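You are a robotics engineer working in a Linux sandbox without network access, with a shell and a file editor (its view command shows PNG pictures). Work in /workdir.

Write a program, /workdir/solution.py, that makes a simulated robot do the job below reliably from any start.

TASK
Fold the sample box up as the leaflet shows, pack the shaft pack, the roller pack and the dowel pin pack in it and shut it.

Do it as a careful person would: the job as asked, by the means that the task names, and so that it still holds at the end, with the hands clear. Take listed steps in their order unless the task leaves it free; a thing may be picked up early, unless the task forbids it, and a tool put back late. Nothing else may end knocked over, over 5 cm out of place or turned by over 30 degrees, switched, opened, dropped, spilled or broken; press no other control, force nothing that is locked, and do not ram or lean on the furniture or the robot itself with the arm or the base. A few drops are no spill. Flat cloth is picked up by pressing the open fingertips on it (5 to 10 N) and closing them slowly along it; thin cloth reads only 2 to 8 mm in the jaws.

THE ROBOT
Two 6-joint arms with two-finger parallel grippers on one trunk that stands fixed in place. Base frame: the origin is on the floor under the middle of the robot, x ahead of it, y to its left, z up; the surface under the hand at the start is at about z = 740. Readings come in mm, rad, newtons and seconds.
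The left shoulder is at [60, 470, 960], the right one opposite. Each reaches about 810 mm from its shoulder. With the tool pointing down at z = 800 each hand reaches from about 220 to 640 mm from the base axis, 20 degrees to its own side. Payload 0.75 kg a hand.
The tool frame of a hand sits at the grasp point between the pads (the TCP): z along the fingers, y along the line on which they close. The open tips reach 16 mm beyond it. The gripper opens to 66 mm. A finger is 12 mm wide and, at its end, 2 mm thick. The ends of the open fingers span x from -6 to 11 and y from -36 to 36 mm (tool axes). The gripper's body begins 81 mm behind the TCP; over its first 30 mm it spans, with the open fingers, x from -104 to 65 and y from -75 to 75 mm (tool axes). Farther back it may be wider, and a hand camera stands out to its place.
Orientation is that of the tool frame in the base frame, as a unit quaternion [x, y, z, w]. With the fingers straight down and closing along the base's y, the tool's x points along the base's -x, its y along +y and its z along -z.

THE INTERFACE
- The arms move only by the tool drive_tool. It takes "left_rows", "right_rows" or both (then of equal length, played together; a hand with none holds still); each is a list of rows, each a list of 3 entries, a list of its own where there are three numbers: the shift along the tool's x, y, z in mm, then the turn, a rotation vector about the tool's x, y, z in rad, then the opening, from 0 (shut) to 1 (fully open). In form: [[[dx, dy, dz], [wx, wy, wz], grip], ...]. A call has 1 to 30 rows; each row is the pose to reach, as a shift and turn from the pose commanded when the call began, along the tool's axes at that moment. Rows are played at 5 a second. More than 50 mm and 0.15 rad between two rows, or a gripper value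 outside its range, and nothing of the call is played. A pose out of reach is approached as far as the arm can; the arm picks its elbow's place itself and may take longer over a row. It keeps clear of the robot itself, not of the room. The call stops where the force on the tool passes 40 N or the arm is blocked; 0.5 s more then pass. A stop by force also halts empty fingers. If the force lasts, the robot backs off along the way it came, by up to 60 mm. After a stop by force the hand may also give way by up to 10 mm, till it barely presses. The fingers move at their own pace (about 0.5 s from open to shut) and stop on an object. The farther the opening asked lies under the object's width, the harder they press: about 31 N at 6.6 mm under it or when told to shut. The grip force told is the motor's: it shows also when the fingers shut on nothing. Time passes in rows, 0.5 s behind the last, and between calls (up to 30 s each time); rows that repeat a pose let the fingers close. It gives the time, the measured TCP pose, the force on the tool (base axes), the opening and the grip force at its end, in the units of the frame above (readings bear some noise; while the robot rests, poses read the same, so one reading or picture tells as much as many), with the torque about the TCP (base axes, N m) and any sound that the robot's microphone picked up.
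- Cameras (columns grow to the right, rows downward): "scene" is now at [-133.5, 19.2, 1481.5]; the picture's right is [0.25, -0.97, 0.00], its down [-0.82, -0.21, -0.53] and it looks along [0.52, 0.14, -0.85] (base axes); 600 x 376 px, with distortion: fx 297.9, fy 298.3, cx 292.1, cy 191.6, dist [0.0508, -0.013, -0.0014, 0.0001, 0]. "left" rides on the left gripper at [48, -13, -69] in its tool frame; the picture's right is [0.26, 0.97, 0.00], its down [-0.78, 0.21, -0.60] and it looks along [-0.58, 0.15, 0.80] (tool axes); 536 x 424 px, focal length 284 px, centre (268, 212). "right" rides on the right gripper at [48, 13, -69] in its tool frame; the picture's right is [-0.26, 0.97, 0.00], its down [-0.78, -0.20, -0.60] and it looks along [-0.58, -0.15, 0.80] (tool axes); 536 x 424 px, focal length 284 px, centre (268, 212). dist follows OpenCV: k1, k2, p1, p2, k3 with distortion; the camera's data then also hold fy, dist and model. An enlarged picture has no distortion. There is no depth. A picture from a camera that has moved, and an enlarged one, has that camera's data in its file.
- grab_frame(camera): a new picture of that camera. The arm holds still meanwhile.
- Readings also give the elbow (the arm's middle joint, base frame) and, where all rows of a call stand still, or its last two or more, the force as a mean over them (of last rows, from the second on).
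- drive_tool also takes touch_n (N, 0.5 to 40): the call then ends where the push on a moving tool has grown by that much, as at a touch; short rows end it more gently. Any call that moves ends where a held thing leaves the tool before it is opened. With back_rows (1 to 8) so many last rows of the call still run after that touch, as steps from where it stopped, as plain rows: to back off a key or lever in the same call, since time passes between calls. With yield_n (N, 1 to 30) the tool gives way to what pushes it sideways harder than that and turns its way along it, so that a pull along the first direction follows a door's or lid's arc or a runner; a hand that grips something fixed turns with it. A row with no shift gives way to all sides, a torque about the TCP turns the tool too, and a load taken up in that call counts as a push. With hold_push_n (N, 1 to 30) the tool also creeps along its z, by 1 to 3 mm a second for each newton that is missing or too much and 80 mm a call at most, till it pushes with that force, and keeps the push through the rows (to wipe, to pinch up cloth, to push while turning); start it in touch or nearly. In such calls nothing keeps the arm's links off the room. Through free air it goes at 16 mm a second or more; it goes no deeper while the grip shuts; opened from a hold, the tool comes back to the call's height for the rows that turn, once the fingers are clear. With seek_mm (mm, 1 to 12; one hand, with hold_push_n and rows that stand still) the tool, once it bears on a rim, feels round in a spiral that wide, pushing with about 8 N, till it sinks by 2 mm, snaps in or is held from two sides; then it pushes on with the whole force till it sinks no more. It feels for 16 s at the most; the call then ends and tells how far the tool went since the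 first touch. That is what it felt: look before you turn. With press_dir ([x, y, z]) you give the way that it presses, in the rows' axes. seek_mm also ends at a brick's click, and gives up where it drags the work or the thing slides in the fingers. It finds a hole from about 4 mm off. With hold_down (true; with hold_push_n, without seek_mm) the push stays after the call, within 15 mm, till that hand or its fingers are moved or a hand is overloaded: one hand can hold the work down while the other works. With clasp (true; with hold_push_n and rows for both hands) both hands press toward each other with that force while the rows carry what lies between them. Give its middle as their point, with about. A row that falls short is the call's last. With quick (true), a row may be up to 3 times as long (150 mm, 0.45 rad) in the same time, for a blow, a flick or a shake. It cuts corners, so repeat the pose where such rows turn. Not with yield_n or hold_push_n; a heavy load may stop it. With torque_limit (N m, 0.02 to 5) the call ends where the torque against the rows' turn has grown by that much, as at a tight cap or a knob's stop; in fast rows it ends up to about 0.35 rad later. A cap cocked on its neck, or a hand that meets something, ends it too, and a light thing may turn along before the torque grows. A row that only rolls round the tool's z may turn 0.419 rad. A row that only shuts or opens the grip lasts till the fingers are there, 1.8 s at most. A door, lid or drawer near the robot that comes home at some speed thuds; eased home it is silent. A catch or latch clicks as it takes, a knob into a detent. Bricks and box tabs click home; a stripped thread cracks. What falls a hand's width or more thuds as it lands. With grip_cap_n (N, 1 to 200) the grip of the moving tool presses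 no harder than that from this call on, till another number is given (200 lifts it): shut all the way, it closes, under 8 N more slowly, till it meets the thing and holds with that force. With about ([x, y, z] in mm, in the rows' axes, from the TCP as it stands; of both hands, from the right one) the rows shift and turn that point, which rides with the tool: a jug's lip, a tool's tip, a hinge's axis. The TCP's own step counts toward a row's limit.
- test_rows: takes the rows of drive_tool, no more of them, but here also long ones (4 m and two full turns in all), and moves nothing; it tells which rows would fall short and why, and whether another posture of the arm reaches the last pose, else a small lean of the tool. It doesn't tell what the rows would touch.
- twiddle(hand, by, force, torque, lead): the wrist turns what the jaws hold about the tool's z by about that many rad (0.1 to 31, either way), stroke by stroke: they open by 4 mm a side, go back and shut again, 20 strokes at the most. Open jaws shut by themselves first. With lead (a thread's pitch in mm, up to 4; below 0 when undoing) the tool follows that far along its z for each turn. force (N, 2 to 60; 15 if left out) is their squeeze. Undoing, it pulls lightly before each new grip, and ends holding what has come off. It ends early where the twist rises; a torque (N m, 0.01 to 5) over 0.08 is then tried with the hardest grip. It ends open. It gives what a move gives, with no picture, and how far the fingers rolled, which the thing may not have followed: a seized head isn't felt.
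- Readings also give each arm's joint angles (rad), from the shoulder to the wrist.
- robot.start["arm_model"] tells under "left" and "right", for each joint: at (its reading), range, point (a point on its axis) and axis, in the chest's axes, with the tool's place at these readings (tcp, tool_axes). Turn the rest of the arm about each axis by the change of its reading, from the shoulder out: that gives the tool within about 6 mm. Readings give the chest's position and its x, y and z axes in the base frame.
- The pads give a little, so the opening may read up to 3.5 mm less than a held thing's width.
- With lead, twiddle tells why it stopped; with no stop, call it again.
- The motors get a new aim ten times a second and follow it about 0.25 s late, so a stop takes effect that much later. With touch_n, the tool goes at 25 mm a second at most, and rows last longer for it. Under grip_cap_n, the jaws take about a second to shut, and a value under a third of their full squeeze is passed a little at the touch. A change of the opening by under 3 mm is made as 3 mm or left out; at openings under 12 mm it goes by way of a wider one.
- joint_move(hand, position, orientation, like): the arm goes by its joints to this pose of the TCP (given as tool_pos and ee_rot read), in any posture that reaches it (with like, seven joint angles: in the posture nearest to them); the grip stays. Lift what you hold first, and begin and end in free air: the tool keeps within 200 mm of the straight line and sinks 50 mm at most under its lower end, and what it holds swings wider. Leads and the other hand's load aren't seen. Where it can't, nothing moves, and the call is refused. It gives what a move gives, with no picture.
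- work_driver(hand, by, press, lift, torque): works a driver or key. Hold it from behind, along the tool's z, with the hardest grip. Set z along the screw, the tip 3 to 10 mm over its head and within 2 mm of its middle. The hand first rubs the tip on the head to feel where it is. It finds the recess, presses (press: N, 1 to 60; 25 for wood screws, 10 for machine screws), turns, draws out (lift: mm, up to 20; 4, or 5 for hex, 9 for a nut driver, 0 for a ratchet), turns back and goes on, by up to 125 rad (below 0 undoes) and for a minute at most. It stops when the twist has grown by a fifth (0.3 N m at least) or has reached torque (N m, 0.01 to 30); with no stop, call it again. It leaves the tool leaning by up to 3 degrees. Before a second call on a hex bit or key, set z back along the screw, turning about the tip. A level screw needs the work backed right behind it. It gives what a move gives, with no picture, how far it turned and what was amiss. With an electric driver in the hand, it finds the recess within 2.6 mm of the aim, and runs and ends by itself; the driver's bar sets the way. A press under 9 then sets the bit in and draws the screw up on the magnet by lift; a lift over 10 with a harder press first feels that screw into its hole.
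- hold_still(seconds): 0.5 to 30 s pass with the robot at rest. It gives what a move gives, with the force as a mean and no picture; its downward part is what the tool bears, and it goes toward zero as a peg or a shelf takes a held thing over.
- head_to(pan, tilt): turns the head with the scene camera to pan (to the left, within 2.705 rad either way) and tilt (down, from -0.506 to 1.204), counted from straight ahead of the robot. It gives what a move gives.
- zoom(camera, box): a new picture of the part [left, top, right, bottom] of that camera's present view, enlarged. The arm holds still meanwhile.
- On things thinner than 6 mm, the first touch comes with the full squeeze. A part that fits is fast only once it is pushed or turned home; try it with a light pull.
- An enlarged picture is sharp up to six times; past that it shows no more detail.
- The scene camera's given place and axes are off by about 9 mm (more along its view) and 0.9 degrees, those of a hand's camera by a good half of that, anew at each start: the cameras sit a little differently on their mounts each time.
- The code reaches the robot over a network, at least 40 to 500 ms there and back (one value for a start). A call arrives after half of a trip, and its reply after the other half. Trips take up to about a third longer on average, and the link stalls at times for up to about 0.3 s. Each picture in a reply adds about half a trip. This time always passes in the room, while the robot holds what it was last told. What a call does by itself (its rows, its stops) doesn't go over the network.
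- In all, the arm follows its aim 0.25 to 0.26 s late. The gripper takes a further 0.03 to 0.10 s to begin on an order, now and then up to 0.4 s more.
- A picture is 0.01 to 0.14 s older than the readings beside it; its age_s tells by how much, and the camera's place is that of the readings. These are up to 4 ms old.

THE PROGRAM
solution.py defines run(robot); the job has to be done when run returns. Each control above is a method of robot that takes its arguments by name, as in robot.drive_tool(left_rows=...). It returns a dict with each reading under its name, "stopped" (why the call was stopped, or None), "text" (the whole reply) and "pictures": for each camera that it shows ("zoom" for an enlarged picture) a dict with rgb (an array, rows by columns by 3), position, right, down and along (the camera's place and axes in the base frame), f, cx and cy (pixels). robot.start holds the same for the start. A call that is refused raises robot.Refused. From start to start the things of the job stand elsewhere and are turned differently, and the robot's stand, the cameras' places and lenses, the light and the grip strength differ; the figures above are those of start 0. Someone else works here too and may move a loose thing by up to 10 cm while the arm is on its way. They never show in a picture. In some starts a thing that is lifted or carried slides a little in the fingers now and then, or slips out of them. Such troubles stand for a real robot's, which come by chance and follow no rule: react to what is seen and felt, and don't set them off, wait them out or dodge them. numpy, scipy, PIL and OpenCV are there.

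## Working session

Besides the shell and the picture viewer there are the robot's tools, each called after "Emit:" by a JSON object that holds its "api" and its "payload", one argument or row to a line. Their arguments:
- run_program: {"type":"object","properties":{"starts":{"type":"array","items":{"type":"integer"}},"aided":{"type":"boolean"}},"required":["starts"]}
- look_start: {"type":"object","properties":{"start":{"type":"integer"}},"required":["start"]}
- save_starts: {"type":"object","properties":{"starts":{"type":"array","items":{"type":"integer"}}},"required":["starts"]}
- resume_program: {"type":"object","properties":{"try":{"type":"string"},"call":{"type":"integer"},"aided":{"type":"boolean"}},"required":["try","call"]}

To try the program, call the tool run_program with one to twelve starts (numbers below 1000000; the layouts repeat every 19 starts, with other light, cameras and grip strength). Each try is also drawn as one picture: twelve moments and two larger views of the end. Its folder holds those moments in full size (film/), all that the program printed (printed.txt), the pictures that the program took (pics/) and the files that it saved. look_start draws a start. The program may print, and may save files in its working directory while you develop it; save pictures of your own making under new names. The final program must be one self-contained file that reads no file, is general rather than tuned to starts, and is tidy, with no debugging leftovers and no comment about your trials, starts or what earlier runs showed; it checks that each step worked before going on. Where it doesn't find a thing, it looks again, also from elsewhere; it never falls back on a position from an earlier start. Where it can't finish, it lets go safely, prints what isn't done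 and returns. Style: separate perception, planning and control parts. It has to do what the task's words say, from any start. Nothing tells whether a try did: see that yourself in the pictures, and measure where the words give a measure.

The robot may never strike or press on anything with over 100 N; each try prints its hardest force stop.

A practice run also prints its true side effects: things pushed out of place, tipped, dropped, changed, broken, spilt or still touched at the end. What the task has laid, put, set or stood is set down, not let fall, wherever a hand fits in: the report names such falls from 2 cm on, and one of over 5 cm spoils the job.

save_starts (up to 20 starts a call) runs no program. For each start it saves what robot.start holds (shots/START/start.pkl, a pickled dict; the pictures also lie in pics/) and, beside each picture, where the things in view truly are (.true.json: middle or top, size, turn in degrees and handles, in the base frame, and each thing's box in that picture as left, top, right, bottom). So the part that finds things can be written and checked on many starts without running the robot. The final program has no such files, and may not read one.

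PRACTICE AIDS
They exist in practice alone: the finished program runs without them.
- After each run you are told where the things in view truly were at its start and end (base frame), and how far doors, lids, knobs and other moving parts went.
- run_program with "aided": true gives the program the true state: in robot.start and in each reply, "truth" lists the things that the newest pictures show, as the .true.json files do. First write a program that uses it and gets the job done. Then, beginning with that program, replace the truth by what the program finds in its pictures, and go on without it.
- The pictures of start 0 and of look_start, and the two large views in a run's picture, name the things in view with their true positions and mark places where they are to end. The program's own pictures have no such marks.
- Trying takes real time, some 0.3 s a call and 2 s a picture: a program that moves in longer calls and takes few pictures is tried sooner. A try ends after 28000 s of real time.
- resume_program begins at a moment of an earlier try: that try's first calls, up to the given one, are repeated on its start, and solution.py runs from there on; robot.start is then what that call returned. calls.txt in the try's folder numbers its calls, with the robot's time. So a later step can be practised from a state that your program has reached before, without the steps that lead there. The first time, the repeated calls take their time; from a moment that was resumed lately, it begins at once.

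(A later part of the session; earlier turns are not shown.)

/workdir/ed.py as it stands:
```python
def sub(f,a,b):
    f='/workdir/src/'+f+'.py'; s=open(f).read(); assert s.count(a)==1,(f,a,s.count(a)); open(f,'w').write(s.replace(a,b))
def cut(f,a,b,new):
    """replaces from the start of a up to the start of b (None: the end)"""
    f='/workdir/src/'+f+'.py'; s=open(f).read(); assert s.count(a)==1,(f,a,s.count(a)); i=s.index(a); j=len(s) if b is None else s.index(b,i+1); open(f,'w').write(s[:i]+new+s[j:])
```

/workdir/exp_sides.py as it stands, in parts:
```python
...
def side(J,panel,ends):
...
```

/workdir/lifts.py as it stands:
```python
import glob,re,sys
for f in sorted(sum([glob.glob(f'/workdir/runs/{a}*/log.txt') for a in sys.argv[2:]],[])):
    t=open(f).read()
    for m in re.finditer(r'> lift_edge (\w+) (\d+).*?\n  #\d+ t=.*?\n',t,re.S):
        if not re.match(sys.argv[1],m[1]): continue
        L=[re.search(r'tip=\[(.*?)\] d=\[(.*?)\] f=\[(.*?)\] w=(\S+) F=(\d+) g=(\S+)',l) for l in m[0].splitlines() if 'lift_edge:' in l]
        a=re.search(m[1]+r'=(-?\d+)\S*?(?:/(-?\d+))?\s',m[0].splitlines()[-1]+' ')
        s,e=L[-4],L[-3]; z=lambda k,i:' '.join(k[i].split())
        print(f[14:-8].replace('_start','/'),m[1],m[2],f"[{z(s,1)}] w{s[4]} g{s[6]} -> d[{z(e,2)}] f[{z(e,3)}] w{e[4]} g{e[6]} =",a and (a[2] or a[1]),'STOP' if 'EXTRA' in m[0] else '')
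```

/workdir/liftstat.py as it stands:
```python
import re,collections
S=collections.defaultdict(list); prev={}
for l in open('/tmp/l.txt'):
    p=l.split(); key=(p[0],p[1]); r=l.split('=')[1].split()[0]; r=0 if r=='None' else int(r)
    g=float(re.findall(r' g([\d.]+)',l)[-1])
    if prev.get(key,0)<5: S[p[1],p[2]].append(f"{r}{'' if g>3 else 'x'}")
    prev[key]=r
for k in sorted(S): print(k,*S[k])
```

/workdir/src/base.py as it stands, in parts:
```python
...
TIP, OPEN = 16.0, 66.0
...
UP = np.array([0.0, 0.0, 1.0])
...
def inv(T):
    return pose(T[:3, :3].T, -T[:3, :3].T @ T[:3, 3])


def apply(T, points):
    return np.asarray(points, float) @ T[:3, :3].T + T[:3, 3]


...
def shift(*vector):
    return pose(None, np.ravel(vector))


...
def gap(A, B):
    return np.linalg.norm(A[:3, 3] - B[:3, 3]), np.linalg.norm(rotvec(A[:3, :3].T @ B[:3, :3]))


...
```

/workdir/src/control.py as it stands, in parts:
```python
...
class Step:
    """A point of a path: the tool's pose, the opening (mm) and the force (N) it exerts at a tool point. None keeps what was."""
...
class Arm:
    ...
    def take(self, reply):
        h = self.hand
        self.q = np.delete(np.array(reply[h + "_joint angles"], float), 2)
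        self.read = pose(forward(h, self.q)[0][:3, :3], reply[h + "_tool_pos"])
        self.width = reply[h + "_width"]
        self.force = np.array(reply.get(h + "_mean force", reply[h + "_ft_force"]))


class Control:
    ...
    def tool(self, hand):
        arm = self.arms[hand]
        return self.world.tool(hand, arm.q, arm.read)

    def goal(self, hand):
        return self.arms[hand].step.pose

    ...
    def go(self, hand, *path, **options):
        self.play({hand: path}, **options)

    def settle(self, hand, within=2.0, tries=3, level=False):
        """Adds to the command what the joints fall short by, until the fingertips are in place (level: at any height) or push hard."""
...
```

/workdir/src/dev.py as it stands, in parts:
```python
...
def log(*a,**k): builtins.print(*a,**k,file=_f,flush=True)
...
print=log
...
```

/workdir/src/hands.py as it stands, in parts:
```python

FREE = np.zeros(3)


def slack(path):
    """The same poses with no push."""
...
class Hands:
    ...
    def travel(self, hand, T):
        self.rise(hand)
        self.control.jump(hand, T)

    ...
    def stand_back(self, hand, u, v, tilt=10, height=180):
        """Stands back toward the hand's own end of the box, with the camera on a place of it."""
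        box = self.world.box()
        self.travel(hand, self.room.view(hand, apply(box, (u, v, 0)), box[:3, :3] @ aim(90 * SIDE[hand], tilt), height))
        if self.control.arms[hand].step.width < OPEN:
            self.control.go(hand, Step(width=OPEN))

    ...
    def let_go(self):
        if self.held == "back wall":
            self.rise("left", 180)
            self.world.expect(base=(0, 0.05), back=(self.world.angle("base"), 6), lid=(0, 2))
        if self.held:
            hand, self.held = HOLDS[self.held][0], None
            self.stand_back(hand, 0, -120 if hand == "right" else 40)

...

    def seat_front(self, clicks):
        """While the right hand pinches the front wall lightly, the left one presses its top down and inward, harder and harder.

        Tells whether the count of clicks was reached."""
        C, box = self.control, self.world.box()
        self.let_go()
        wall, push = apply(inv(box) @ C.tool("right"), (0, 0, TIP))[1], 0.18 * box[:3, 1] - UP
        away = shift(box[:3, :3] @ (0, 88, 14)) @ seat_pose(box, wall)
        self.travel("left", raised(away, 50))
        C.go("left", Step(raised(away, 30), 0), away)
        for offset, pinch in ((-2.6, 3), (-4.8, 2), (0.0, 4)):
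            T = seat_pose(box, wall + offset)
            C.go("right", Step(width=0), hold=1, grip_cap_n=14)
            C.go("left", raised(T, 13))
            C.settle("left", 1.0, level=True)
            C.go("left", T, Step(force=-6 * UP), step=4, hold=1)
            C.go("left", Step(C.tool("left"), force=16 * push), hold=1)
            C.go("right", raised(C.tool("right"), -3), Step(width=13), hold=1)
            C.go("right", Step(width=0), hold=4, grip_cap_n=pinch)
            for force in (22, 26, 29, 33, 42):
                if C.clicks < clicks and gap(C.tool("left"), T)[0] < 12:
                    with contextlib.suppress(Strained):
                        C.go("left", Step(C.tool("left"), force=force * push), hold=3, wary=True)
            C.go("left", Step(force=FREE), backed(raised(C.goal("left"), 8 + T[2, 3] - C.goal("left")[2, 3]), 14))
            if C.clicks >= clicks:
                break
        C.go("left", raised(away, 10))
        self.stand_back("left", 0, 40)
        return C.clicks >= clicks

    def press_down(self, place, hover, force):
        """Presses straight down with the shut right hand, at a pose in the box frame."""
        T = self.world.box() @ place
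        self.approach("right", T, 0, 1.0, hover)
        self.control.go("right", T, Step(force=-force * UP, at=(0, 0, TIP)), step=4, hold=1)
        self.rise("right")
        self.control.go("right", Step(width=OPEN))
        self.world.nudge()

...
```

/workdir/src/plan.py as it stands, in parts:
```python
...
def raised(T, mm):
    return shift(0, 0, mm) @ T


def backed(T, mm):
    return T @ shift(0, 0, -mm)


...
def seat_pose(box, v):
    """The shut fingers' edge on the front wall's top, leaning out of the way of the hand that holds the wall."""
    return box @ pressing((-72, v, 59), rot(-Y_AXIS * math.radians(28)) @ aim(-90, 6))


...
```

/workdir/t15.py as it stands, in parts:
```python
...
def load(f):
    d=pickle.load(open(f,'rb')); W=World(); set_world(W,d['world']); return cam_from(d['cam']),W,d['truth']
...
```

```bash
cd /workdir && cat > /tmp/e.py <<'E'
from ed import *
sub('control','''        self.force = np.array(reply.get(h + "_mean force", reply[h + "_ft_force"]))''','''        mean = None if reply.get("stopped") else reply.get(h + "_mean force")
        self.force = np.array(reply[h + "_ft_force"] if mean is None else mean)''')
s=open('src/hands.py').read()
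a=s.index('    def seat_front'); b=s.index('    def press_down')
new='''    def seat_front(self, clicks):
        """The left hand presses the wall's top down while the right one varies its pinch, so that the tabs pass over their slots.

        Tells whether the count of clicks was reached."""
        C, box = self.control, self.world.box()
        self.let_go()
        wall, push = apply(inv(box) @ C.tool("right"), (0, 0, TIP))[1], 0.18 * box[:3, 1] - UP
        away = shift(box[:3, :3] @ (0, 88, 14)) @ seat_pose(box, wall)
        self.travel("left", raised(away, 50))
        C.go("left", Step(raised(away, 30), 0), away)
        for offset in (-3.0, -4.8):
            T, pinch = seat_pose(box, wall + offset), raised(C.tool("right"), -3)
            C.go("right", Step(width=0), hold=1, grip_cap_n=14)
            C.go("left", raised(T, 13))
            C.settle("left", 1.0, level=True)
            C.go("left", T, Step(force=-6 * UP), step=4, hold=1)
            for force, width, squeeze in SEATING:
                if C.clicks < clicks and gap(C.tool("left"), T)[0] < 12:
                    with contextlib.suppress(Strained):
                        C.go("left", Step(C.tool("left"), force=force * push), hold=1, wary=True)
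                    if C.clicks < clicks:
                        C.go("right", Step(pinch, width), hold=3, grip_cap_n=squeeze)
            C.go("left", Step(force=FREE), backed(raised(C.goal("left"), 8 + T[2, 3] - C.goal("left")[2, 3]), 14))
            if C.clicks >= clicks:
                break
        C.go("left", raised(away, 10))
        self.stand_back("left", 0, 40)
        return C.clicks >= clicks

'''
s=s[:a]+new+s[b:]
s=s.replace('''FREE = np.zeros(3)
''','''FREE = np.zeros(3)
# Seating the front wall: the push on its top (N), then the pinching hand's opening (mm) and squeeze (N).
SEATING = ((16, 0, 4), (22, 0, 4), (26, 0, 4), (29, 0, 4), (20, 13, 4), (26, 13, 4), (16, 13, 4), (24, 0, 6), (28, 0, 4), (34, 0, 4))
''')
open('src/hands.py','w').write(s)
E
python3 /tmp/e.py 2>&1 || PYTHONPATH=. python3 /tmp/e.py; git status 2>/dev/null | head -1; ./sm 62 | sed -n '/start55/,$p' | cut -c1-200; for s in 46 54 55 50; do grep -c "Trying" runs/062_start$s/log.txt; done; python3 lifts.py '.' 062 > /tmp/l.txt; python3 liftstat.py | head -40
```

```text
## start55: roll_front:9 drag:10 p.sideL:2 l.sideR:2 take_pack:6 seat_front:9 lower_pack:6 
 RESHAPED {'front': (52, 90), 'top': (30, 79), 'inner': (82, 101)}
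 #755 t=1189 fold_front:2183 scene NOFIT [411.1 3.7 1. ] err=[ -1.9 -32.3 -1. ] front=90~8/52 top=79~12/38 inner=101~12/79
Trying again, since the tabs don't click into their slots.
 EXTRA 807 ['stopped in row 3 (left hand): force at 41 N 
 -> False
 RESHAPED {'front': (52, 90), 'top': (30, 79), 'inner': (82, 101)}
 #837 t=1313 fold_front:2183 scene NOFIT [411. 5.3 1.1] err=[ 1. -31.7 -1.9] front=90~8/52 top=79~12/38 inner=101~12/80
 EXTRA 881 ['stopped in row 2 (left hand): force at 40 N 
 EXTRA 882 [('heard', 'click, click'), 'stopped in row 10 (left hand): force at 40 N 
END 1739.7 [374.0, -52.0, 741.0] 2.0 0 
== checkpoint shut call 1115 t=1739.7
## start56: roll_front:5 drag:6 l.sideR:4 take_pack:6 lower_pack:6 
 EXTRA 429 [('heard', 'click, click')]
END 1170.4 [389.0, -82.0, 741.0] -1.0 0 
== checkpoint shut call 677 t=1170.4
2
2
1
0
('flap', '14') 19 18 19 19 21 20 19 19 20 19 20 17
('inner', '14') 14 14 14 13 14 14 13 14 12x 14 13 14
('sideL', '14') 17 18 13 16 16 13x 16 14 15x 15 14x 13x
('sideR', '10') 18
('sideR', '11') -2x 4x 19 -2x
('sideR', '12') 14x -2x 4x 16x -2x 15 8x 16 7x 16 14 3x 11x -1x 9x
('wingL', '12') 17x
('wingL', '13') 20 0x
('wingL', '14') 21 0x 20 21 22 18x 0x 0x 20 18 15x 19 21
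('wingR', '11') 20
('wingR', '12') 21 0x 23 6x 21 21 20 21 21 21 20x 20
```

```bash
cd /workdir && cat liftstat.py; grep sideR /tmp/l.txt | cut -c1-230; python3 lifts.py 'sideR' 061 | cut -c1-230; grep -n "def lift_anchor" -A34 src/plan.py; grep -n "^LIFTS" -A3 src/plan.py
```

```text
import re,collections
S=collections.defaultdict(list); prev={}
for l in open('/tmp/l.txt'):
    p=l.split(); key=(p[0],p[1]); r=l.split('=')[1].split()[0]; r=0 if r=='None' else int(r)
    g=float(re.findall(r' g([\d.]+)',l)[-1])
    if prev.get(key,0)<5: S[p[1],p[2]].append(f"{r}{'' if g>3 else 'x'}")
    prev[key]=r
for k in sorted(S): print(k,*S[k])
062/32 sideR 12 [117.2 35.1 1.8] w62.6 g9.4 -> d[-9.3 -1.2 -4.7] f[-1.2 -0.5 -25.1] w48.3 g0.0 = 14 
062/43 sideR 12 [117.5 35.8 2.1] w63.2 g9.6 -> d[-9.1 -1.9 -4.9] f[0.4 -2.1 -22.1] w44.8 g0.1 = -2 
062/43 sideR 11 [117.5 35.9 2.1] w61.8 g8.8 -> d[-9.1 -1.8 -5.3] f[0.9 -2.3 -22.6] w42.8 g0.1 = -2 
062/43 sideR 12 [117.6 34.8 2.3] w62.6 g9.8 -> d[-9.3 -1.5 -5.] f[-1.5 -0.4 -21.9] w43.0 g0.1 = 4 
062/43 sideR 10 [117.3 35.4 2.5] w61.6 g8.2 -> d[-3.6 -1.2 0.4] f[-3.7 0. -23.6] w57.2 g9.0 = 18 
062/46 sideR 12 [115.6 35. 2.5] w63.1 g9.8 -> d[-9.5 0.6 -5.2] f[0.4 -2.1 -25.3] w44.0 g0.0 = 16 
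062/47 sideR 12 [117.9 33.7 2.9] w59.2 g9.6 -> d[-8.3 -0. -5.1] f[2.6 -3.7 -27.4] w41.2 g0.1 = -2 
062/47 sideR 11 [116.2 36.4 2.9] w60.0 g9.7 -> d[-8.2 0.4 -4.4] f[1.5 -3. -26.8] w43.6 g0.0 = 4 
062/47 sideR 12 [114.9 34.8 2.4] w59.6 g9.4 -> d[-4.3 1.4 -2.4] f[-0.7 -2.4 -25.6] w50.0 g9.8 = 15 
062/48 sideR 12 [113.1 35.1 2.5] w59.3 g9.9 -> d[-10.4 0.6 -5.3] f[-0.5 -2.2 -24.4] w41.4 g0.0 = 8 
062/48 sideR 11 [116.1 35.5 2.5] w59.4 g9.9 -> d[-3.8 0.9 -1.1] f[-7.2 1.9 -22.] w53.9 g9.4 = 21 
062/49 sideR 12 [114.7 35.2 2.4] w60.8 g9.8 -> d[-4.2 1. -1.4] f[-3.9 -0.5 -25.] w55.8 g9.6 = 16 
062/50 sideR 12 [114.8 34. 1.7] w61.0 g11.6 -> d[-9. -0.6 -5.2] f[5.5 -4.1 -29.7] w43.9 g0.0 = 7 
062/50 sideR 11 [116. 34.5 2.4] w59.3 g9.6 -> d[-3. -0.4 -1.] f[-2.5 -1.1 -26.2] w54.5 g8.5 = 20 
062/52 sideR 12 [117.2 34.4 1.9] w61.1 g10.1 -> d[-3.9 1.6 -1.6] f[-6.6 1.5 -23.] w55.4 g8.6 = 16 
062/53 sideR 12 [114.8 35. 2.6] w59.6 g12.2 -> d[-2.7 1.6 -1.] f[-5.5 0.6 -23.2] w53.0 g7.6 = 14 
062/54 sideR 12 [118. 35. 1.9] w62.6 g11.2 -> d[-10.7 0.3 -6.4] f[5.1 -4.1 -27.4] w43.5 g0.0 = 3 
062/54 sideR 11 [116.9 35. 2.1] w62.1 g9.1 -> d[-6.7 0.5 -2.2] f[5.6 -4.7 -32.9] w54.3 g6.3 = 19 
062/55 sideR 12 [118. 36.4 2.5] w61.9 g11.9 -> d[-6.5 0.1 -4.2] f[-2.4 -1.1 -20.3] w45.6 g0.2 = 11 
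062/55 sideR 11 [116.4 35.1 2.5] w58.1 g10.8 -> d[-2.7 -0.1 -1.] f[-4.5 -0. -24.3] w51.7 g9.3 = 24 
062/56 sideR 12 [117.5 35.6 2.1] w61.9 g10.4 -> d[-10.5 0.4 -5.6] f[-1.5 -1.8 -23.9] w42.8 g0.1 = -1 
062/56 sideR 11 [115.4 35. 2.5] w59.8 g9.9 -> d[-11.1 -0.2 -5.] f[0.9 -4.1 -26.3] w42.5 g0.1 = -2 
062/56 sideR 12 [117. 34.5 2.3] w60.5 g10.7 -> d[-8.8 1. -5.2] f[-3.9 0.2 -19.8] w42.5 g0.0 = 9 
062/56 sideR 10 [115.9 35.9 2.2] w58.3 g8.8 -> d[-6.4 1.8 -1.9] f[-3.1 -0.9 -26.] w49.0 g9.6 = 20 
061/32 sideR 14 [117.5 34.2 2.1] w61.5 g12.4 -> d[-8. -0.7 -4.9] f[3.2 -3.2 -25.5] w44.2 g0.1 = 12 
061/32 sideR 15 [104.2 34.6 16.2] w43.5 g0.1 -> d[-5.7 -0.1 -5.] f[-4.7 0.1 -18.9] w43.5 g0.1 = 11 STOP
061/32 sideR 13 [115.9 35.3 2.2] w61.2 g12.9 -> d[-7.2 0.6 -2.5] f[4.7 -4. -31.5] w49.0 g13.0 = 21 
061/38 sideR 14 [114.4 35.6 2.1] w60.6 g12.5 -> d[-7.4 -0.1 -4.2] f[-1.8 -1.7 -23.4] w45.6 g0.1 = 14 
061/38 sideR 15 [115.5 35. 2.3] w57.0 g11.4 -> d[-5.4 -0. -1.6] f[-4.2 0. -24.5] w47.7 g12.7 = 20 
061/39 sideR 14 [115.1 34.8 2.2] w59.1 g12.7 -> d[-8.5 0.1 -4.9] f[0.1 -2.3 -24.8] w42.1 g0.0 = -2 
061/39 sideR 15 [113. 35.2 2.5] w58.3 g13.7 -> d[-7.8 0.2 -4.9] f[-0. -2.3 -24.6] w42.4 g0.1 = -1 
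061/39 sideR 13 [116.3 35. 2.3] w59.1 g11.3 -> d[-7.6 0. -4.4] f[2.7 -4.1 -27.5] w43.7 g0.0 = None 
061/39 sideR 16 [116.6 33.4 2.5] w59.9 g16.8 -> d[-7.7 0.5 -5.] f[0.9 -2.8 -25.9] w41.3 g0.1 = -0 
061/39 sideR 14 [116.2 34.4 2.] w61.0 g13.4 -> d[-7.9 -0.4 -4.5] f[-1.3 -1.4 -24.1] w44.8 g0.0 = 3 
061/39 sideR 12 [116.5 34. 2.4] w58.9 g10.5 -> d[-4.4 1.1 -2.] f[-4.8 0.2 -23.] w50.0 g10.7 = 14 
061/40 sideR 14 [117.4 36.1 2.1] w62.7 g12.4 -> d[-8.4 -0.7 -4.6] f[-2.8 -0.1 -21.] w45.8 g0.0 = 1 
061/40 sideR 15 [116.7 36. 2.] w63.1 g12.4 -> d[-7.6 -1. -4.3] f[-4.4 1.4 -18.8] w45.6 g0.0 = 1 
061/40 sideR 13 [116.9 35.6 2.1] w62.0 g11.8 -> d[-7.9 -1.1 -4.2] f[-1.2 -1.5 -22.9] w44.6 g0.0 = -2 
061/40 sideR 16 [104.4 39. 17.2] w43.9 g0.0 -> d[-5. 0.9 -4.7] f[-0.4 -3.9 -18.8] w43.9 g0.0 = 0 STOP
061/40 sideR 14 [116.7 36. 2.6] w61.8 g12.3 -> d[-7. -1.1 -3.4] f[-3.1 0.1 -21.7] w45.1 g0.1 = 10 
061/40 sideR 12 [116.7 35.4 2.2] w60.7 g9.7 -> d[-3.2 -1.1 0.2] f[-3.3 -0.4 -28.] w55.0 g8.8 = 22 
061/41 sideR 14 [117.7 34.4 2.8] w61.2 g12.2 -> d[-7.1 0.3 -4.7] f[-1. -1. -25.] w43.9 g0.1 = 13 
061/42 sideR 14 [114. 34.2 2.5] w59.2 g12.4 -> d[-7.8 0.2 -4.8] f[-0.2 -2. -25.6] w40.5 g0.0 = 11 
061/42 sideR 15 [114.9 35. 2.7] w55.0 g13.2 -> d[-4.1 0.2 -1.8] f[-3.9 -0.2 -23.6] w48.5 g15.1 = 19 
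061/44 sideR 14 [117.7 35.9 2.6] w64.4 g13.4 -> d[-8.5 0.7 -4.6] f[-2.7 -1.1 -20.8] w46.4 g0.0 = 2 
061/44 sideR 15 [113.4 37.6 2.5] w56.2 g14.5 -> d[-5.5 1.6 -1.7] f[-4.6 0.3 -21.7] w49.1 g13.4 = 14 
061/45 sideR 14 [117.6 35.9 2.1] w63.0 g12.1 -> d[-10.4 -0.7 -5.3] f[-0.6 -1.8 -23.5] w43.2 g0.0 = -2 
061/45 sideR 15 [117.2 34.8 2.5] w60.9 g13.5 -> d[-8.6 -0.1 -5.5] f[-2.4 -0.6 -23.1] w41.2 g0.0 = 4 
061/45 sideR 13 [116. 34.8 2.4] w58.7 g10.7 -> d[-4.9 0.7 -1.9] f[-2.2 -1.9 -23.6] w49.8 g11.9 = 14 
76:def lift_anchor(fork):
77-    """Where the inner fingertip stands. By the inner wall it pins the narrow wall top, so that only the wall's own crease gives."""
78-    return np.array([-2.5 if fork.panel == "inner" else max(fork.length + 3.5 - OPEN, -15), 0, CARD / 2])
79-
80-
81-def lift_step(fork, anchor, tilt, width):
82-    """The hand presses on the inner fingertip and inward, so that this one doesn't slide when the outer one squeezes the edge."""
83-    return Step(fork.pose(-1, anchor, tilt, width), width - 14, fork.direction((-LIFT_PUSH, 0, -LIFT_PRESS)), fork.finger(-1, width))
84-
85-
86-def lift_path(fork, anchor, depth=CARD):
87-    """Turns the hand about the inner fingertip while the outer one, starting this much lower, carries the free edge up."""
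88-    path = []
89-    spans = np.array([under(fork.length, a) for a in np.arange(-5, 130, 0.25)]) - anchor * (1, 0, 1)
90-    dip = math.degrees(depth / (anchor[0] - fork.length))
91-    for tilt in (dip, *np.linspace(dip, 36, 6)):
92-        width = spans[np.argmin(np.abs(spans @ spoke(tilt + 90) + 2))] @ spoke(tilt)
93-        path.append(lift_step(fork, anchor + UP * 2 * spoke(tilt)[2], tilt, width))
94-    return path
95-
96-
97-def peak_for(rest):
98-    """How far a crease has to be bent so that it springs back to this angle."""
99-    return (rest + 19) / 0.69
100-
101-
102-def rest_after(peak):
103-    return 0.69 * peak - 19
104-
105-
106-def push_point(length, angle, depth=12.0):
107-    """Where an upright fingertip has to be for a panel to lean on it at this angle."""
108-    if angle >= 90:
109-        return under(length - depth, angle)
110-    edge = under(length, angle)
66:LIFTS = {"sideR": (35, -90, 0), "sideL": (35, -90, 0), "inner": (0, 0, 0), "flap": (0, 0, 0), "wingR": (235, -90, 6), "wingL": (235, -90, 6)}
67-PUSHES = {"sideR": (55, -90, 18), "sideL": (55, -90, 18), "flap": (0, 0, 0), "wingR": (230, -90, 12), "wingL": (230, -90, 12)}
68-LIFT_PRESS, LIFT_PUSH, ROLL_AT = 26.0, 5.0, 30.0
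69-
```

```bash
cd /workdir && ./lg 62 56 'checkpoint raise_sides' 60 | cut -c1-210
```

```text
== checkpoint raise_sides call 254 t=418.8
> fold_ear earBL #254 t=419
 guess earBL 88.0 / 84.9
 #265 t=443 fold_ears left s=0.75 n=104 z=1 [417.5 25.7 2.5] err=[5.5 3.7 0.5]
> fold_ear earBR #265 t=443
 guess earBR 84.0 / 85.5
 #277 t=468 fold_ears left s=0.79 n=126 z=1 [418. 26.2 2.5] err=[6. 4.2 0.5]
> hold base back #280 t=474
 #285 t=481 hold right s=0.89 n=142 z=18 [416.6 27.2 2.6] err=[4.6 5.2 0.6]
> fold_ear earFL #285 t=481
 guess earFL 84.0 / 87.4
 #296 t=505 fold_ears right s=0.89 n=128 z=1 [416.9 27.3 2.9] err=[3.9 5.3 0.9]
> fold_ear earFR #296 t=505
 guess earFR 84.0 / 87.4
 #308 t=532 fold_ears right s=0.90 n=130 z=4 [417.5 27.3 2.8] err=[4.5 5.3 0.8]
== checkpoint fold_ears call 308 t=532.3
 stand [392.4 20.2 5.9] ['front'] 4
> drag [ 392.4 20.2 740. -174.1 0. ] #311 t=539
 #319 t=551 bring scene s=0.93 n=287 z=3 [397.9 19.5 4.9] err=[5.9 4.5 0.9]
 #320 t=551 bring right s=0.86 n=139 z=3 [397.5 19.5 4.9] err=[5.5 4.5 0.9]
> hold base back #320 t=551
 #325 t=559 hold right s=0.85 n=126 z=1 [397.6 19.8 4.9] err=[5.6 5.8 0.9]
> lift_edge inner 14 2.9 #325 t=559
 #337 t=582 lift right s=0.83 n=117 z=1 [397. 21.4 4.9] err=[ 5. 6.4 -0.1] inner=9/14
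> curl_front #337 t=582
 #348 t=600 fold_front scene s=0.92 n=242 z=2 [398.2 19.6 5.1] err=[6.2 4.6 0.1] front=20 top=6~5/1 inner=11~5/16
 #349 t=600 fold_front right s=0.83 n=95 z=3 [397.8 19.9 5. ] err=[5.8 4.9 0. ] front=21 top=5~5/1 inner=11~5/16
> fold_knee #349 t=600
 #358 t=618 fold_front scene s=0.91 n=186 z=1 [398.6 19.9 5.3] err=[6.6 4.9 0.3] front=6/9 top=6~8/10 inner=80~12/85
 #359 t=618 fold_front right s=0.92 n=90 z=6 [398.2 20.3 5.2] err=[6.2 5.3 0.2] front=8 top=15~6/10 inner=84~12
> roll_front #359 t=618
 #370 t=642 fold_front scene s=0.91 n=214 z=1 [399.1 20. 5.4] err=[6.1 5. 0.4] front=49/51 top=27~5/10 inner=72~5/86
 #371 t=642 fold_front right s=0.79 n=85 z=6 [398.6 20.6 5.3] err=[5.6 5.6 0.3] front=49 top=25~5/10 inner=74~5/86
> roll_front #371 t=642
 #382 t=665 fold_front scene s=0.91 n=212 z=1 [399. 20.3 5.4] err=[6. 5.3 0.4] front=50/52 top=27~6/9 inner=72~5/86
 #383 t=665 fold_front right s=0.80 n=87 z=5 [398.6 20.8 5.3] err=[5.6 5.8 0.3] front=50 top=25~5/9 inner=73~5/86
> roll_front #383 t=665
 #394 t=688 fold_front scene s=0.91 n=213 z=1 [399. 20.5 5.4] err=[6. 5.5 0.4] front=50/52 top=27~5/10 inner=72~5/86
 #395 t=688 fold_front right s=0.77 n=81 z=4 [398.6 20.9 5.3] err=[5.6 5.9 0.3] front=51 top=25~5/10 inner=74~5/86
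> roll_front #395 t=688
 #404 t=710 fold_front scene s=0.91 n=214 z=1 [399.2 20.7 5.4] err=[6.2 4.7 0.4] front=50/52 top=28~5/10 inner=71~5/86
 #405 t=710 fold_front right s=0.81 n=85 z=4 [398.8 21.2 5.4] err=[5.8 6.2 0.4] front=50/52 top=26~5/10 inner=72~5/86
> roll_front #405 t=710
> seat_front 2 #413 t=728
 EXTRA 429 [('heard', 'click, click')]
 -> True
 #438 t=770 fold_front scene s=0.88 n=214 z=2 [400.9 20.5 4.9] err=[5.9 5.5 0.9] front=89 top=81~7 inner=101~7
 #439 t=770 fold_front right s=0.90 n=128 z=7 [400.6 20.6 4.9] err=[5.6 5.6 0.9] front=89 top=86~4/79 inner=105~5/100
== checkpoint fold_front call 439 t=770.4
> hold tray #439 t=770
 #444 t=778 hold left s=0.84 n=116 z=1 [400.2 20.5 4.6] err=[5.2 5.5 0.6] F
> lift_edge flap 14 2.9 #444 t=778
 #457 t=802 lift left s=0.84 n=117 z=1 [399.9 21.1 4.6] err=[4.9 6.1 0.6] F flap=17
> raise_back #457 t=802
 #467 t=827 raise_back left s=0.85 n=101 z=2 [399.7 22.7 4.8] err=[4.7 7.7 0.8] F back=23 lid=-4 flap=17
 #468 t=827 raise_back scene s=0.90 n=187 z=5 [400.4 20.8 4.9] err=[5.4 5.8 0.9] F back=22 lid=-3 flap=18
== checkpoint raise_back call 468 t=826.7
> hold back wall #471 t=834
 #476 t=842 hold left s=0.93 n=67 z=2 [401.9 19.9 5.1] err=[ 6.9 -2.1 0.1] base=26 F back=0/24 flap=18
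> lift_edge wingR 12 2.9 #476 t=842
```

```bash
cd /workdir && ./seg 62 56 362 369 | cut -c1-150; echo; ./seg 62 56 377 380 | cut -c1-150; echo; ./seg 62 56 410 413| cut -c1-150; echo; for s in 32 43 46 47 48 49 50 52 53 54 55; do grep -B2 -m1 "^> seat_front" runs/062_start$s/log.txt | head -2 | sed -E 's/ +/ /g; s/roll_front:[0-9]+//; s/ f=\[[^]]*\]//' | tr '\n' ' ' | cut -c1-200; echo; done; grep -n "def pushing" -A16 src/plan.py; grep -n "def on_inner_wall" -A8 src/plan.py
```

```text
 .362 1823 r tip=[29.7 -132.5 25.2] d=[-0.3 -3.6 1.1] f=[0. 0.6 0.6] w=65.9 F=8 g=0.0
 .363 1824 r tip=[31.1 -129. 24.1] d=[1.1 -0. -0.] f=[0.3 1.1 -0.7] w=65.9 F=10 g=0.0
 .364 1824 r tip=[31.2 -128.6 24.1] d=[1.2 0.3 -0.] f=[0.9 1.7 -2.2] w=65.9 F=7 g=0.1
 .365 1824 r tip=[31.2 -129. 23.7] d=[1.2 -0.1 -0.3] f=[-1.6 -0.1 -2.5] w=64.8 F=11 g=0.2
 .366 1825 r tip=[35.8 -61.9 52.5] d=[5.8 13.3 32.8] f=[2.5 1.7 -21.8] w=37.4 F=30 g=22.5
 .367 1826 r tip=[35.9 -62.4 53.3] d=[5.9 17.1 39.8] f=[3.5 1.9 -25.1] w=36.7 F=33 g=21.7
 .368 1833 r tip=[30.1 -62.5 115.] d=[0.1 -2.5 -1.5] f=[-0.8 -0.4 1.3] w=65.9 F=6 g=0.1

 .377 1824 r tip=[29.9 -116. 68.5] d=[-0.1 0.5 1.4] f=[1. 1. -1.4] w=65.9 F=8 g=0.0
 .378 1825 r tip=[35. -62.9 51.4] d=[5. 12.4 31.8] f=[3.8 2.8 -22.4] w=36.4 F=32 g=21.9
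 .379 1826 r tip=[35.2 -65.3 47.3] d=[5.2 14.2 33.8] f=[4.2 2.7 -23.5] w=32.8 F=32 g=22.0
 .380 1833 r tip=[30.2 -63.5 114.4] d=[0.1 -3.5 -2.1] f=[-0.2 0.6 0.3] w=65.5 F=6 g=0.1

 .410 1824 r tip=[31.4 -115.9 66.9] d=[1.4 -0.4 -1.6] f=[-1.1 -0.9 2.] w=65.5 F=4 g=0.1
 .411 1824 r tip=[27.2 -116.8 65.5] d=[-2.8 -1.3 -3.] f=[0.5 0.3 3.1] w=65.5 F=1 g=0.1
 .412 1825 r tip=[34.8 -70.9 38.6] d=[4.8 4.4 18.9] f=[2.2 1.9 -13.3] w=23.4 F=20 g=16.5
 .413 1826 r tip=[35.4 -75.4 31.3] d=[5.4 4.1 17.8] f=[1.3 1.1 -11.8] w=13.7 F=22 g=16.8
> seat_front 2 #413 t=728

 .278  r tip=[ 34.2 -72.8 27.8] d=[4.2 2.4 8.1] w=18.0 F=12 g=13.0  .279  r tip=[ 34.3 -77.3 25.5] d=[ 4.3 2.2 12. ] w=8.8 F=16 g=15.8 

 .364  r tip=[ 34.6 -73.7 28.5] d=[4.6 1.5 8.8] w=17.0 F=14 g=9.1  .365  r tip=[ 34.7 -77.4 26.3] d=[ 4.7 2.1 12.8] w=9.6 F=18 g=17.9 

 .304  r tip=[ 33.5 -73.2 26.9] d=[3.5 2.1 7.2] w=16.6 F=14 g=7.9  .305  r tip=[ 33.6 -77.3 24.5] d=[ 3.6 2.2 11. ] w=8.1 F=16 g=22.7 

 .337  r tip=[ 33.2 -74. 26.8] d=[3.2 1.2 7.1] w=17.2 F=13 g=9.8  .338  r tip=[ 33.3 -78.1 24.4] d=[ 3.3 1.4 10.9] w=8.4 F=16 g=17.9 

 .274  r tip=[ 34.5 -73. 29. ] d=[4.5 2.3 9.3] w=17.2 F=14 g=8.7  .275  r tip=[ 34.6 -76.4 27. ] d=[ 4.6 3.1 13.5] w=9.2 F=18 g=20.4 

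 .285  r tip=[ 34.4 -74.2 26.9] d=[4.4 1.1 7.2] w=17.3 F=12 g=9.3  .286  r tip=[ 34.7 -78.2 24.3] d=[ 4.7 1.3 10.8] w=8.6 F=16 g=20.4 

 .315  r tip=[ 35. -73.4 27.2] d=[5. 1.9 7.5] w=16.6 F=12 g=7.9  .316  r tip=[ 34.9 -77.3 24.4] d=[ 4.9 2.2 10.9] w=8.5 F=15 g=16.3 

 .282  r tip=[ 33.4 -73. 27.4] d=[3.4 2.3 7.7] w=16.6 F=13 g=9.5  .283  r tip=[ 33.3 -76.9 24.8] d=[ 3.3 2.6 11.3] w=8.6 F=17 g=20.8 

 .305  r tip=[ 34.9 -72.5 31.6] d=[ 4.9 2.7 11.9] w=19.6 F=14 g=12.4  .306  r tip=[ 34.9 -75.6 29. ] d=[ 4.9 3.9 15.5] w=12.5 F=17 g=17.0 

 .321  r tip=[ 34.1 -72.3 27.9] d=[4.1 2.9 8.3] w=17.0 F=12 g=9.0  .322  r tip=[ 34.2 -76.9 25.6] d=[ 4.2 2.6 12.1] w=8.4 F=17 g=18.4 

 .279  r tip=[ 33. -72.5 26.7] d=[3. 2.8 7. ] w=19.0 F=9 g=10.8  .280  r tip=[ 33. -76.1 24.1] d=[ 3. 3.4 10.6] w=11.8 F=13 g=13.1 

128:def pushing(fork, finger, stations, force):
129-    """A path through stations (point, tilt, opening) on which that fingertip pushes ahead."""
130-    points = [s[0] for s in stations]
131-    pushes = [np.zeros(3)] + [force * unit(b - a) for a, b in zip(points, points[1:])]
132-    return [Step(fork.pose(finger, p, t, w), w, fork.direction(f), fork.finger(finger, w)) for (p, t, w), f in zip(stations, pushes)]
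133-
134-
135-def ear_paths(box, ear, side_angle):
136-    """The outer fingertip turns an ear in, the inner one sweeps it on, and both pinch it against its side wall."""
137-    fork = Fork(box, PANELS[ear].parent, 0, 90 * SIDE[worker(ear)], 26)
138-    way = np.sign(fork.frame[:3, 1] @ box[:3, 1]) * (1 if "B" in ear else -1)
139-
140-    def round_hinge(hinge, finger, stations):
141-        return pushing(fork, finger, [(hinge + (out, way * (78.5 + beyond), 0), 0, width) for out, beyond, width in stations], 1.0)
142-
143-    sweep = round_hinge(51 * spoke(side_angle) - 20 * UP, -1, EAR_SWEEP)
144-    anchor = np.append(4.0, apply(inv(fork.frame) @ sweep[-1].pose, (0, 0, TIP))[1:])
149:def on_inner_wall(front, top, inner, distance):
150-    """A point on the inner wall's outer face for these three crease angles, in the front crease's frame."""
151-    return WALL * spoke(front) + 7 * spoke(front + top) + under(distance, front + top + inner)
152-
153-
154-def curl_path(fork):
155-    """The lower finger wedges under the inner wall's edge and takes the front wall part of the way up."""
156-    points = [np.array([118.0, 0, 0.5]), np.array([96.0, 0, 1.0])] + [under(85, a) for a in (12, 28, 42, 56, 64)]
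157-    return pushing(fork, 1, [(p, -35, OPEN) for p in points], 0.8)
```

```bash
cd /workdir && cat > t24.py <<'E'
import pickle,glob,re,sys
for d in sorted(glob.glob('runs/06[0-9]_start*')):
    if len(sys.argv)>1 and sys.argv[1] not in d: continue
    t=open(d+'/log.txt').read()
    for m in list(re.finditer(r'> roll_front #(\d+)(.*?)(> seat_front|  #)',t,re.S))[:5 if '56' in d else 1]:
        n=int(m[1]); tr={}
        for k in range(n-60,n+1):
            try: tr.update(pickle.load(open(f'{d}/d/{k:04d}.pkl','rb'))['truth'])
            except FileNotFoundError: pass
        ws=re.findall(r'w=([\d.]+) F=\d+ g=([\d.]+)',m[2]); ws=[w for w in ws if float(w[0])<60]
        print(d[5:],*[f"{k}={tr[v]['now']:.0f}" for k,v in dict(sL='left side',sR='right side',eL='left front ear',eR='right front ear',f='front wall',t='wall top',i='inner wall').items() if v in tr],ws[:2])
E
python3 t24.py
```

```text
060_start24 sL=83 sR=85 eL=86 eR=85 f=9 t=9 i=84 [('16.6', '8.3'), ('8.3', '19.9')]
060_start27 sL=86 sR=85 eL=84 eR=86 f=9 t=10 i=86 [('16.5', '9.6'), ('8.8', '19.3')]
060_start28 sL=79 sR=87 eL=86 eR=87 f=9 t=9 i=86 [('37.2', '32.7'), ('36.0', '32.3')]
060_start31 sL=84 sR=86 eL=86 eR=84 f=9 t=10 i=86 [('16.8', '9.0'), ('8.2', '20.1')]
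060_start32 sL=85 sR=87 eL=83 eR=84 f=9 t=9 i=84 [('17.0', '8.2'), ('8.2', '19.9')]
060_start35 sL=83 sR=85 eL=87 eR=83 f=9 t=9 i=84 [('21.8', '25.2'), ('8.8', '25.7')]
060_start36 sL=84 sR=86 eL=85 eR=84 f=9 t=9 i=84 [('17.1', '14.5'), ('8.1', '32.2')]
060_start37 sL=84 sR=87 eL=87 eR=86 f=9 t=10 i=86 [('17.6', '10.6'), ('9.8', '16.1')]
061_start32 sL=84 sR=86 eL=82 eR=84 f=9 t=9 i=84 [('20.7', '27.0'), ('10.5', '25.8')]
061_start38 sL=84 sR=86 eL=85 eR=86 f=9 t=8 i=85 [('18.9', '10.7'), ('11.5', '20.4')]
061_start39 sL=85 sR=87 eL=86 eR=87 f=9 t=9 i=85 [('17.0', '9.7'), ('9.5', '15.1')]
061_start40 sL=84 sR=87 eL=87 eR=84 f=9 t=10 i=86 [('17.2', '8.6'), ('8.7', '19.0')]
061_start41 sL=85 sR=86 eL=85 eR=86 f=9 t=10 i=85 [('17.2', '10.1'), ('8.5', '15.3')]
061_start42 sL=85 sR=85 eL=86 eR=85 f=8 t=8 i=86 [('17.8', '9.1'), ('8.5', '16.8')]
061_start44 sL=84 sR=85 eL=85 eR=84 f=9 t=8 i=85 [('18.7', '13.6'), ('9.0', '15.2')]
061_start45 sL=84 sR=87 eL=88 eR=84 f=9 t=9 i=85 [('18.8', '9.5'), ('12.2', '11.5')]
062_start32 sL=84 sR=86 eL=83 eR=84 f=9 t=9 i=84 [('18.0', '13.0'), ('8.8', '15.8')]
062_start43 sL=83 sR=86 eL=84 eR=84 f=9 t=10 i=84 [('17.0', '9.1'), ('9.6', '17.9')]
062_start46 sL=85 sR=86 eL=83 eR=84 f=8 t=8 i=84 [('16.6', '7.9'), ('8.1', '22.7')]
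062_start47 sL=83 sR=87 eL=84 eR=84 f=9 t=9 i=84 [('17.2', '9.8'), ('8.4', '17.9')]
062_start48 sL=84 sR=85 eL=84 eR=83 f=9 t=10 i=84 [('17.2', '8.7'), ('9.2', '20.4')]
062_start49 sL=86 sR=86 eL=86 eR=86 f=9 t=9 i=85 [('17.3', '9.3'), ('8.6', '20.4')]
062_start50 sL=86 sR=86 eL=88 eR=85 f=9 t=9 i=85 [('16.6', '7.9'), ('8.5', '16.3')]
062_start52 sL=85 sR=87 eL=83 eR=87 f=9 t=10 i=85 [('16.6', '9.5'), ('8.6', '20.8')]
062_start53 sL=83 sR=86 eL=87 eR=85 f=9 t=9 i=84 [('19.6', '12.4'), ('12.5', '17.0')]
062_start54 sL=84 sR=85 eL=86 eR=83 f=9 t=9 i=84 [('17.0', '9.0'), ('8.4', '18.4')]
062_start55 sL=85 sR=86 eL=83 eR=84 f=9 t=8 i=85 [('19.0', '10.8'), ('11.8', '13.1')]
062_start56 sL=79 sR=88 eL=87 eR=87 f=9 t=10 i=85 [('37.4', '22.5'), ('36.7', '21.7')]
062_start56 sL=79 sR=88 eL=87 eR=87 f=51 t=10 i=86 [('36.4', '21.9'), ('32.8', '22.0')]
062_start56 sL=79 sR=88 eL=87 eR=87 f=52 t=9 i=86 [('38.9', '22.1'), ('38.2', '22.0')]
062_start56 sL=79 sR=88 eL=87 eR=87 f=52 t=10 i=86 [('35.6', '22.5'), ('31.3', '22.7')]
062_start56 sL=79 sR=88 eL=87 eR=87 f=52 t=10 i=86 [('23.4', '16.5'), ('13.7', '16.8')]
```

View /workdir/runs/062_start56/d/fit0371.jpg

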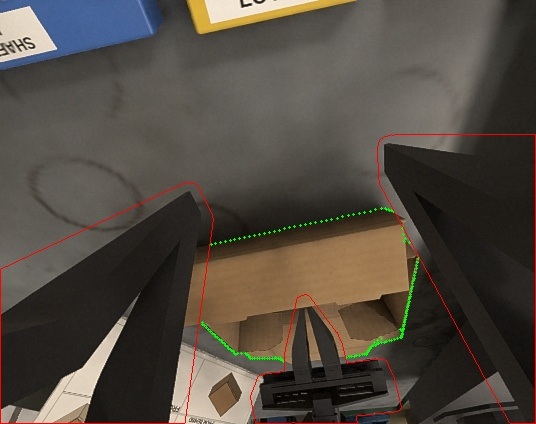

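```bash
cd /workdir && cat > t25.py <<'E'
import pickle,glob,re,sys
for d in sorted(glob.glob('runs/06[0-9]_start*')):
    if len(sys.argv)>1 and sys.argv[1] not in d: continue
    t=open(d+'/log.txt').read(); out=[]
    for m in re.finditer(r'> (push_over (side.) (\d+)|fold_ear ear.(.)).*?  #(\d+)([^\n]*)',t,re.S):
        s=m[2] or 'side'+m[4]
        tr=pickle.load(open(f'{d}/d/{int(m[5]):04d}.pkl','rb'))['truth'].get(('left' if s[-1]=='L' else 'right')+' side',{}).get('now')
        e=re.search(s+r'=(-?\d+)(~\d+)?',m[6])
        if s=='sideL' or m[2]: out.append(f"{s[-1]}{m[3] or 'e'}:{e and e[1]}{e and e[2] or ''}/{tr and round(tr)}{'S' if 'stopped' in m[0] else ''}")
    print(d[5:],*out)
E
python3 t25.py
```

```text
060_start24 R163:82/84 L163:73/76 L174:93/89S Le:89/86 Le:84/83
060_start27 R163:85/87 L163:88/91S Le:86/85 Le:85/86
060_start28 R163:84/86 L163:84/80 Le:79/80 Le:78/79
060_start31 R163:85/87 L163:88/85S Le:89/85 Le:83/84
060_start32 R163:81/84 R174:87/89 L163:75/78 L174:75~2/NoneS L163:94/94 Le:88/86 Le:86/86
060_start35 R163:82/84 L163:86/83S Le:85/82 Le:82/83
060_start36 R163:82/84 R174:87/89 L163:89/85S Le:88/84 Le:84~2/84
060_start37 R163:85/88 L163:78/81 L174:95/93S Le:90/86 Le:88~3/84
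061_start32 R163:82/84 R174:87/89 L163:81/84S L174:92/89 Le:88/85 Le:86~3/85
061_start38 R163:82/85 L163:87/90S Le:86/85 Le:84/84
061_start39 R163:83/86 L163:88/85S Le:88/85 Le:84/85
061_start40 R163:85/87 L163:88/86S Le:87/85 Le:84/84
061_start41 R163:84/87 L163:88/85S Le:86/83 Le:84/85
061_start42 R163:84/86 L163:77/79 L174:93/92S Le:88/86 Le:85~3/85
061_start44 R163:82/84 L163:76/79 L174:86/86 Le:85/84 Le:83/84
061_start45 R163:84/87 L163:88/86S Le:86/83S Le:83/84
062_start32 R163:81/84 R174:86/89 L163:76/79 L174:89/86 Le:87/84 Le:84~2/84
062_start43 R163:83/86 L163:75/78 L174:90/86 Le:86/85 Le:83/83
062_start46 R163:83/85 L163:80/84S L174:93/93S Le:87/85 Le:85/86
062_start47 R163:81/83 R174:89/92 L163:87/84S Le:86/84 Le:83~3/83
062_start48 R163:82/85 L163:91/90S Le:89/86 Le:86~3/84
062_start49 R163:84/86 L163:81/84S L174:95/94S Le:88/85 Le:85/86
062_start50 R163:83/85 L163:93/91S Le:89/87S Le:85/86
062_start52 R163:84/86 L163:76/79 L174:94/93S Le:88/85 Le:86/86
062_start53 R163:83/85 L163:87/84S Le:86/83 Le:83/83
062_start54 R163:82/85 L163:74/77 L174:82/86 Le:84/84 Le:83/84
062_start55 R163:83/85 L163:76/80 L174:89/86 Le:87/85 Le:85/85
062_start56 R163:84/87 L163:84/80 Le:83/80 Le:77/79
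```

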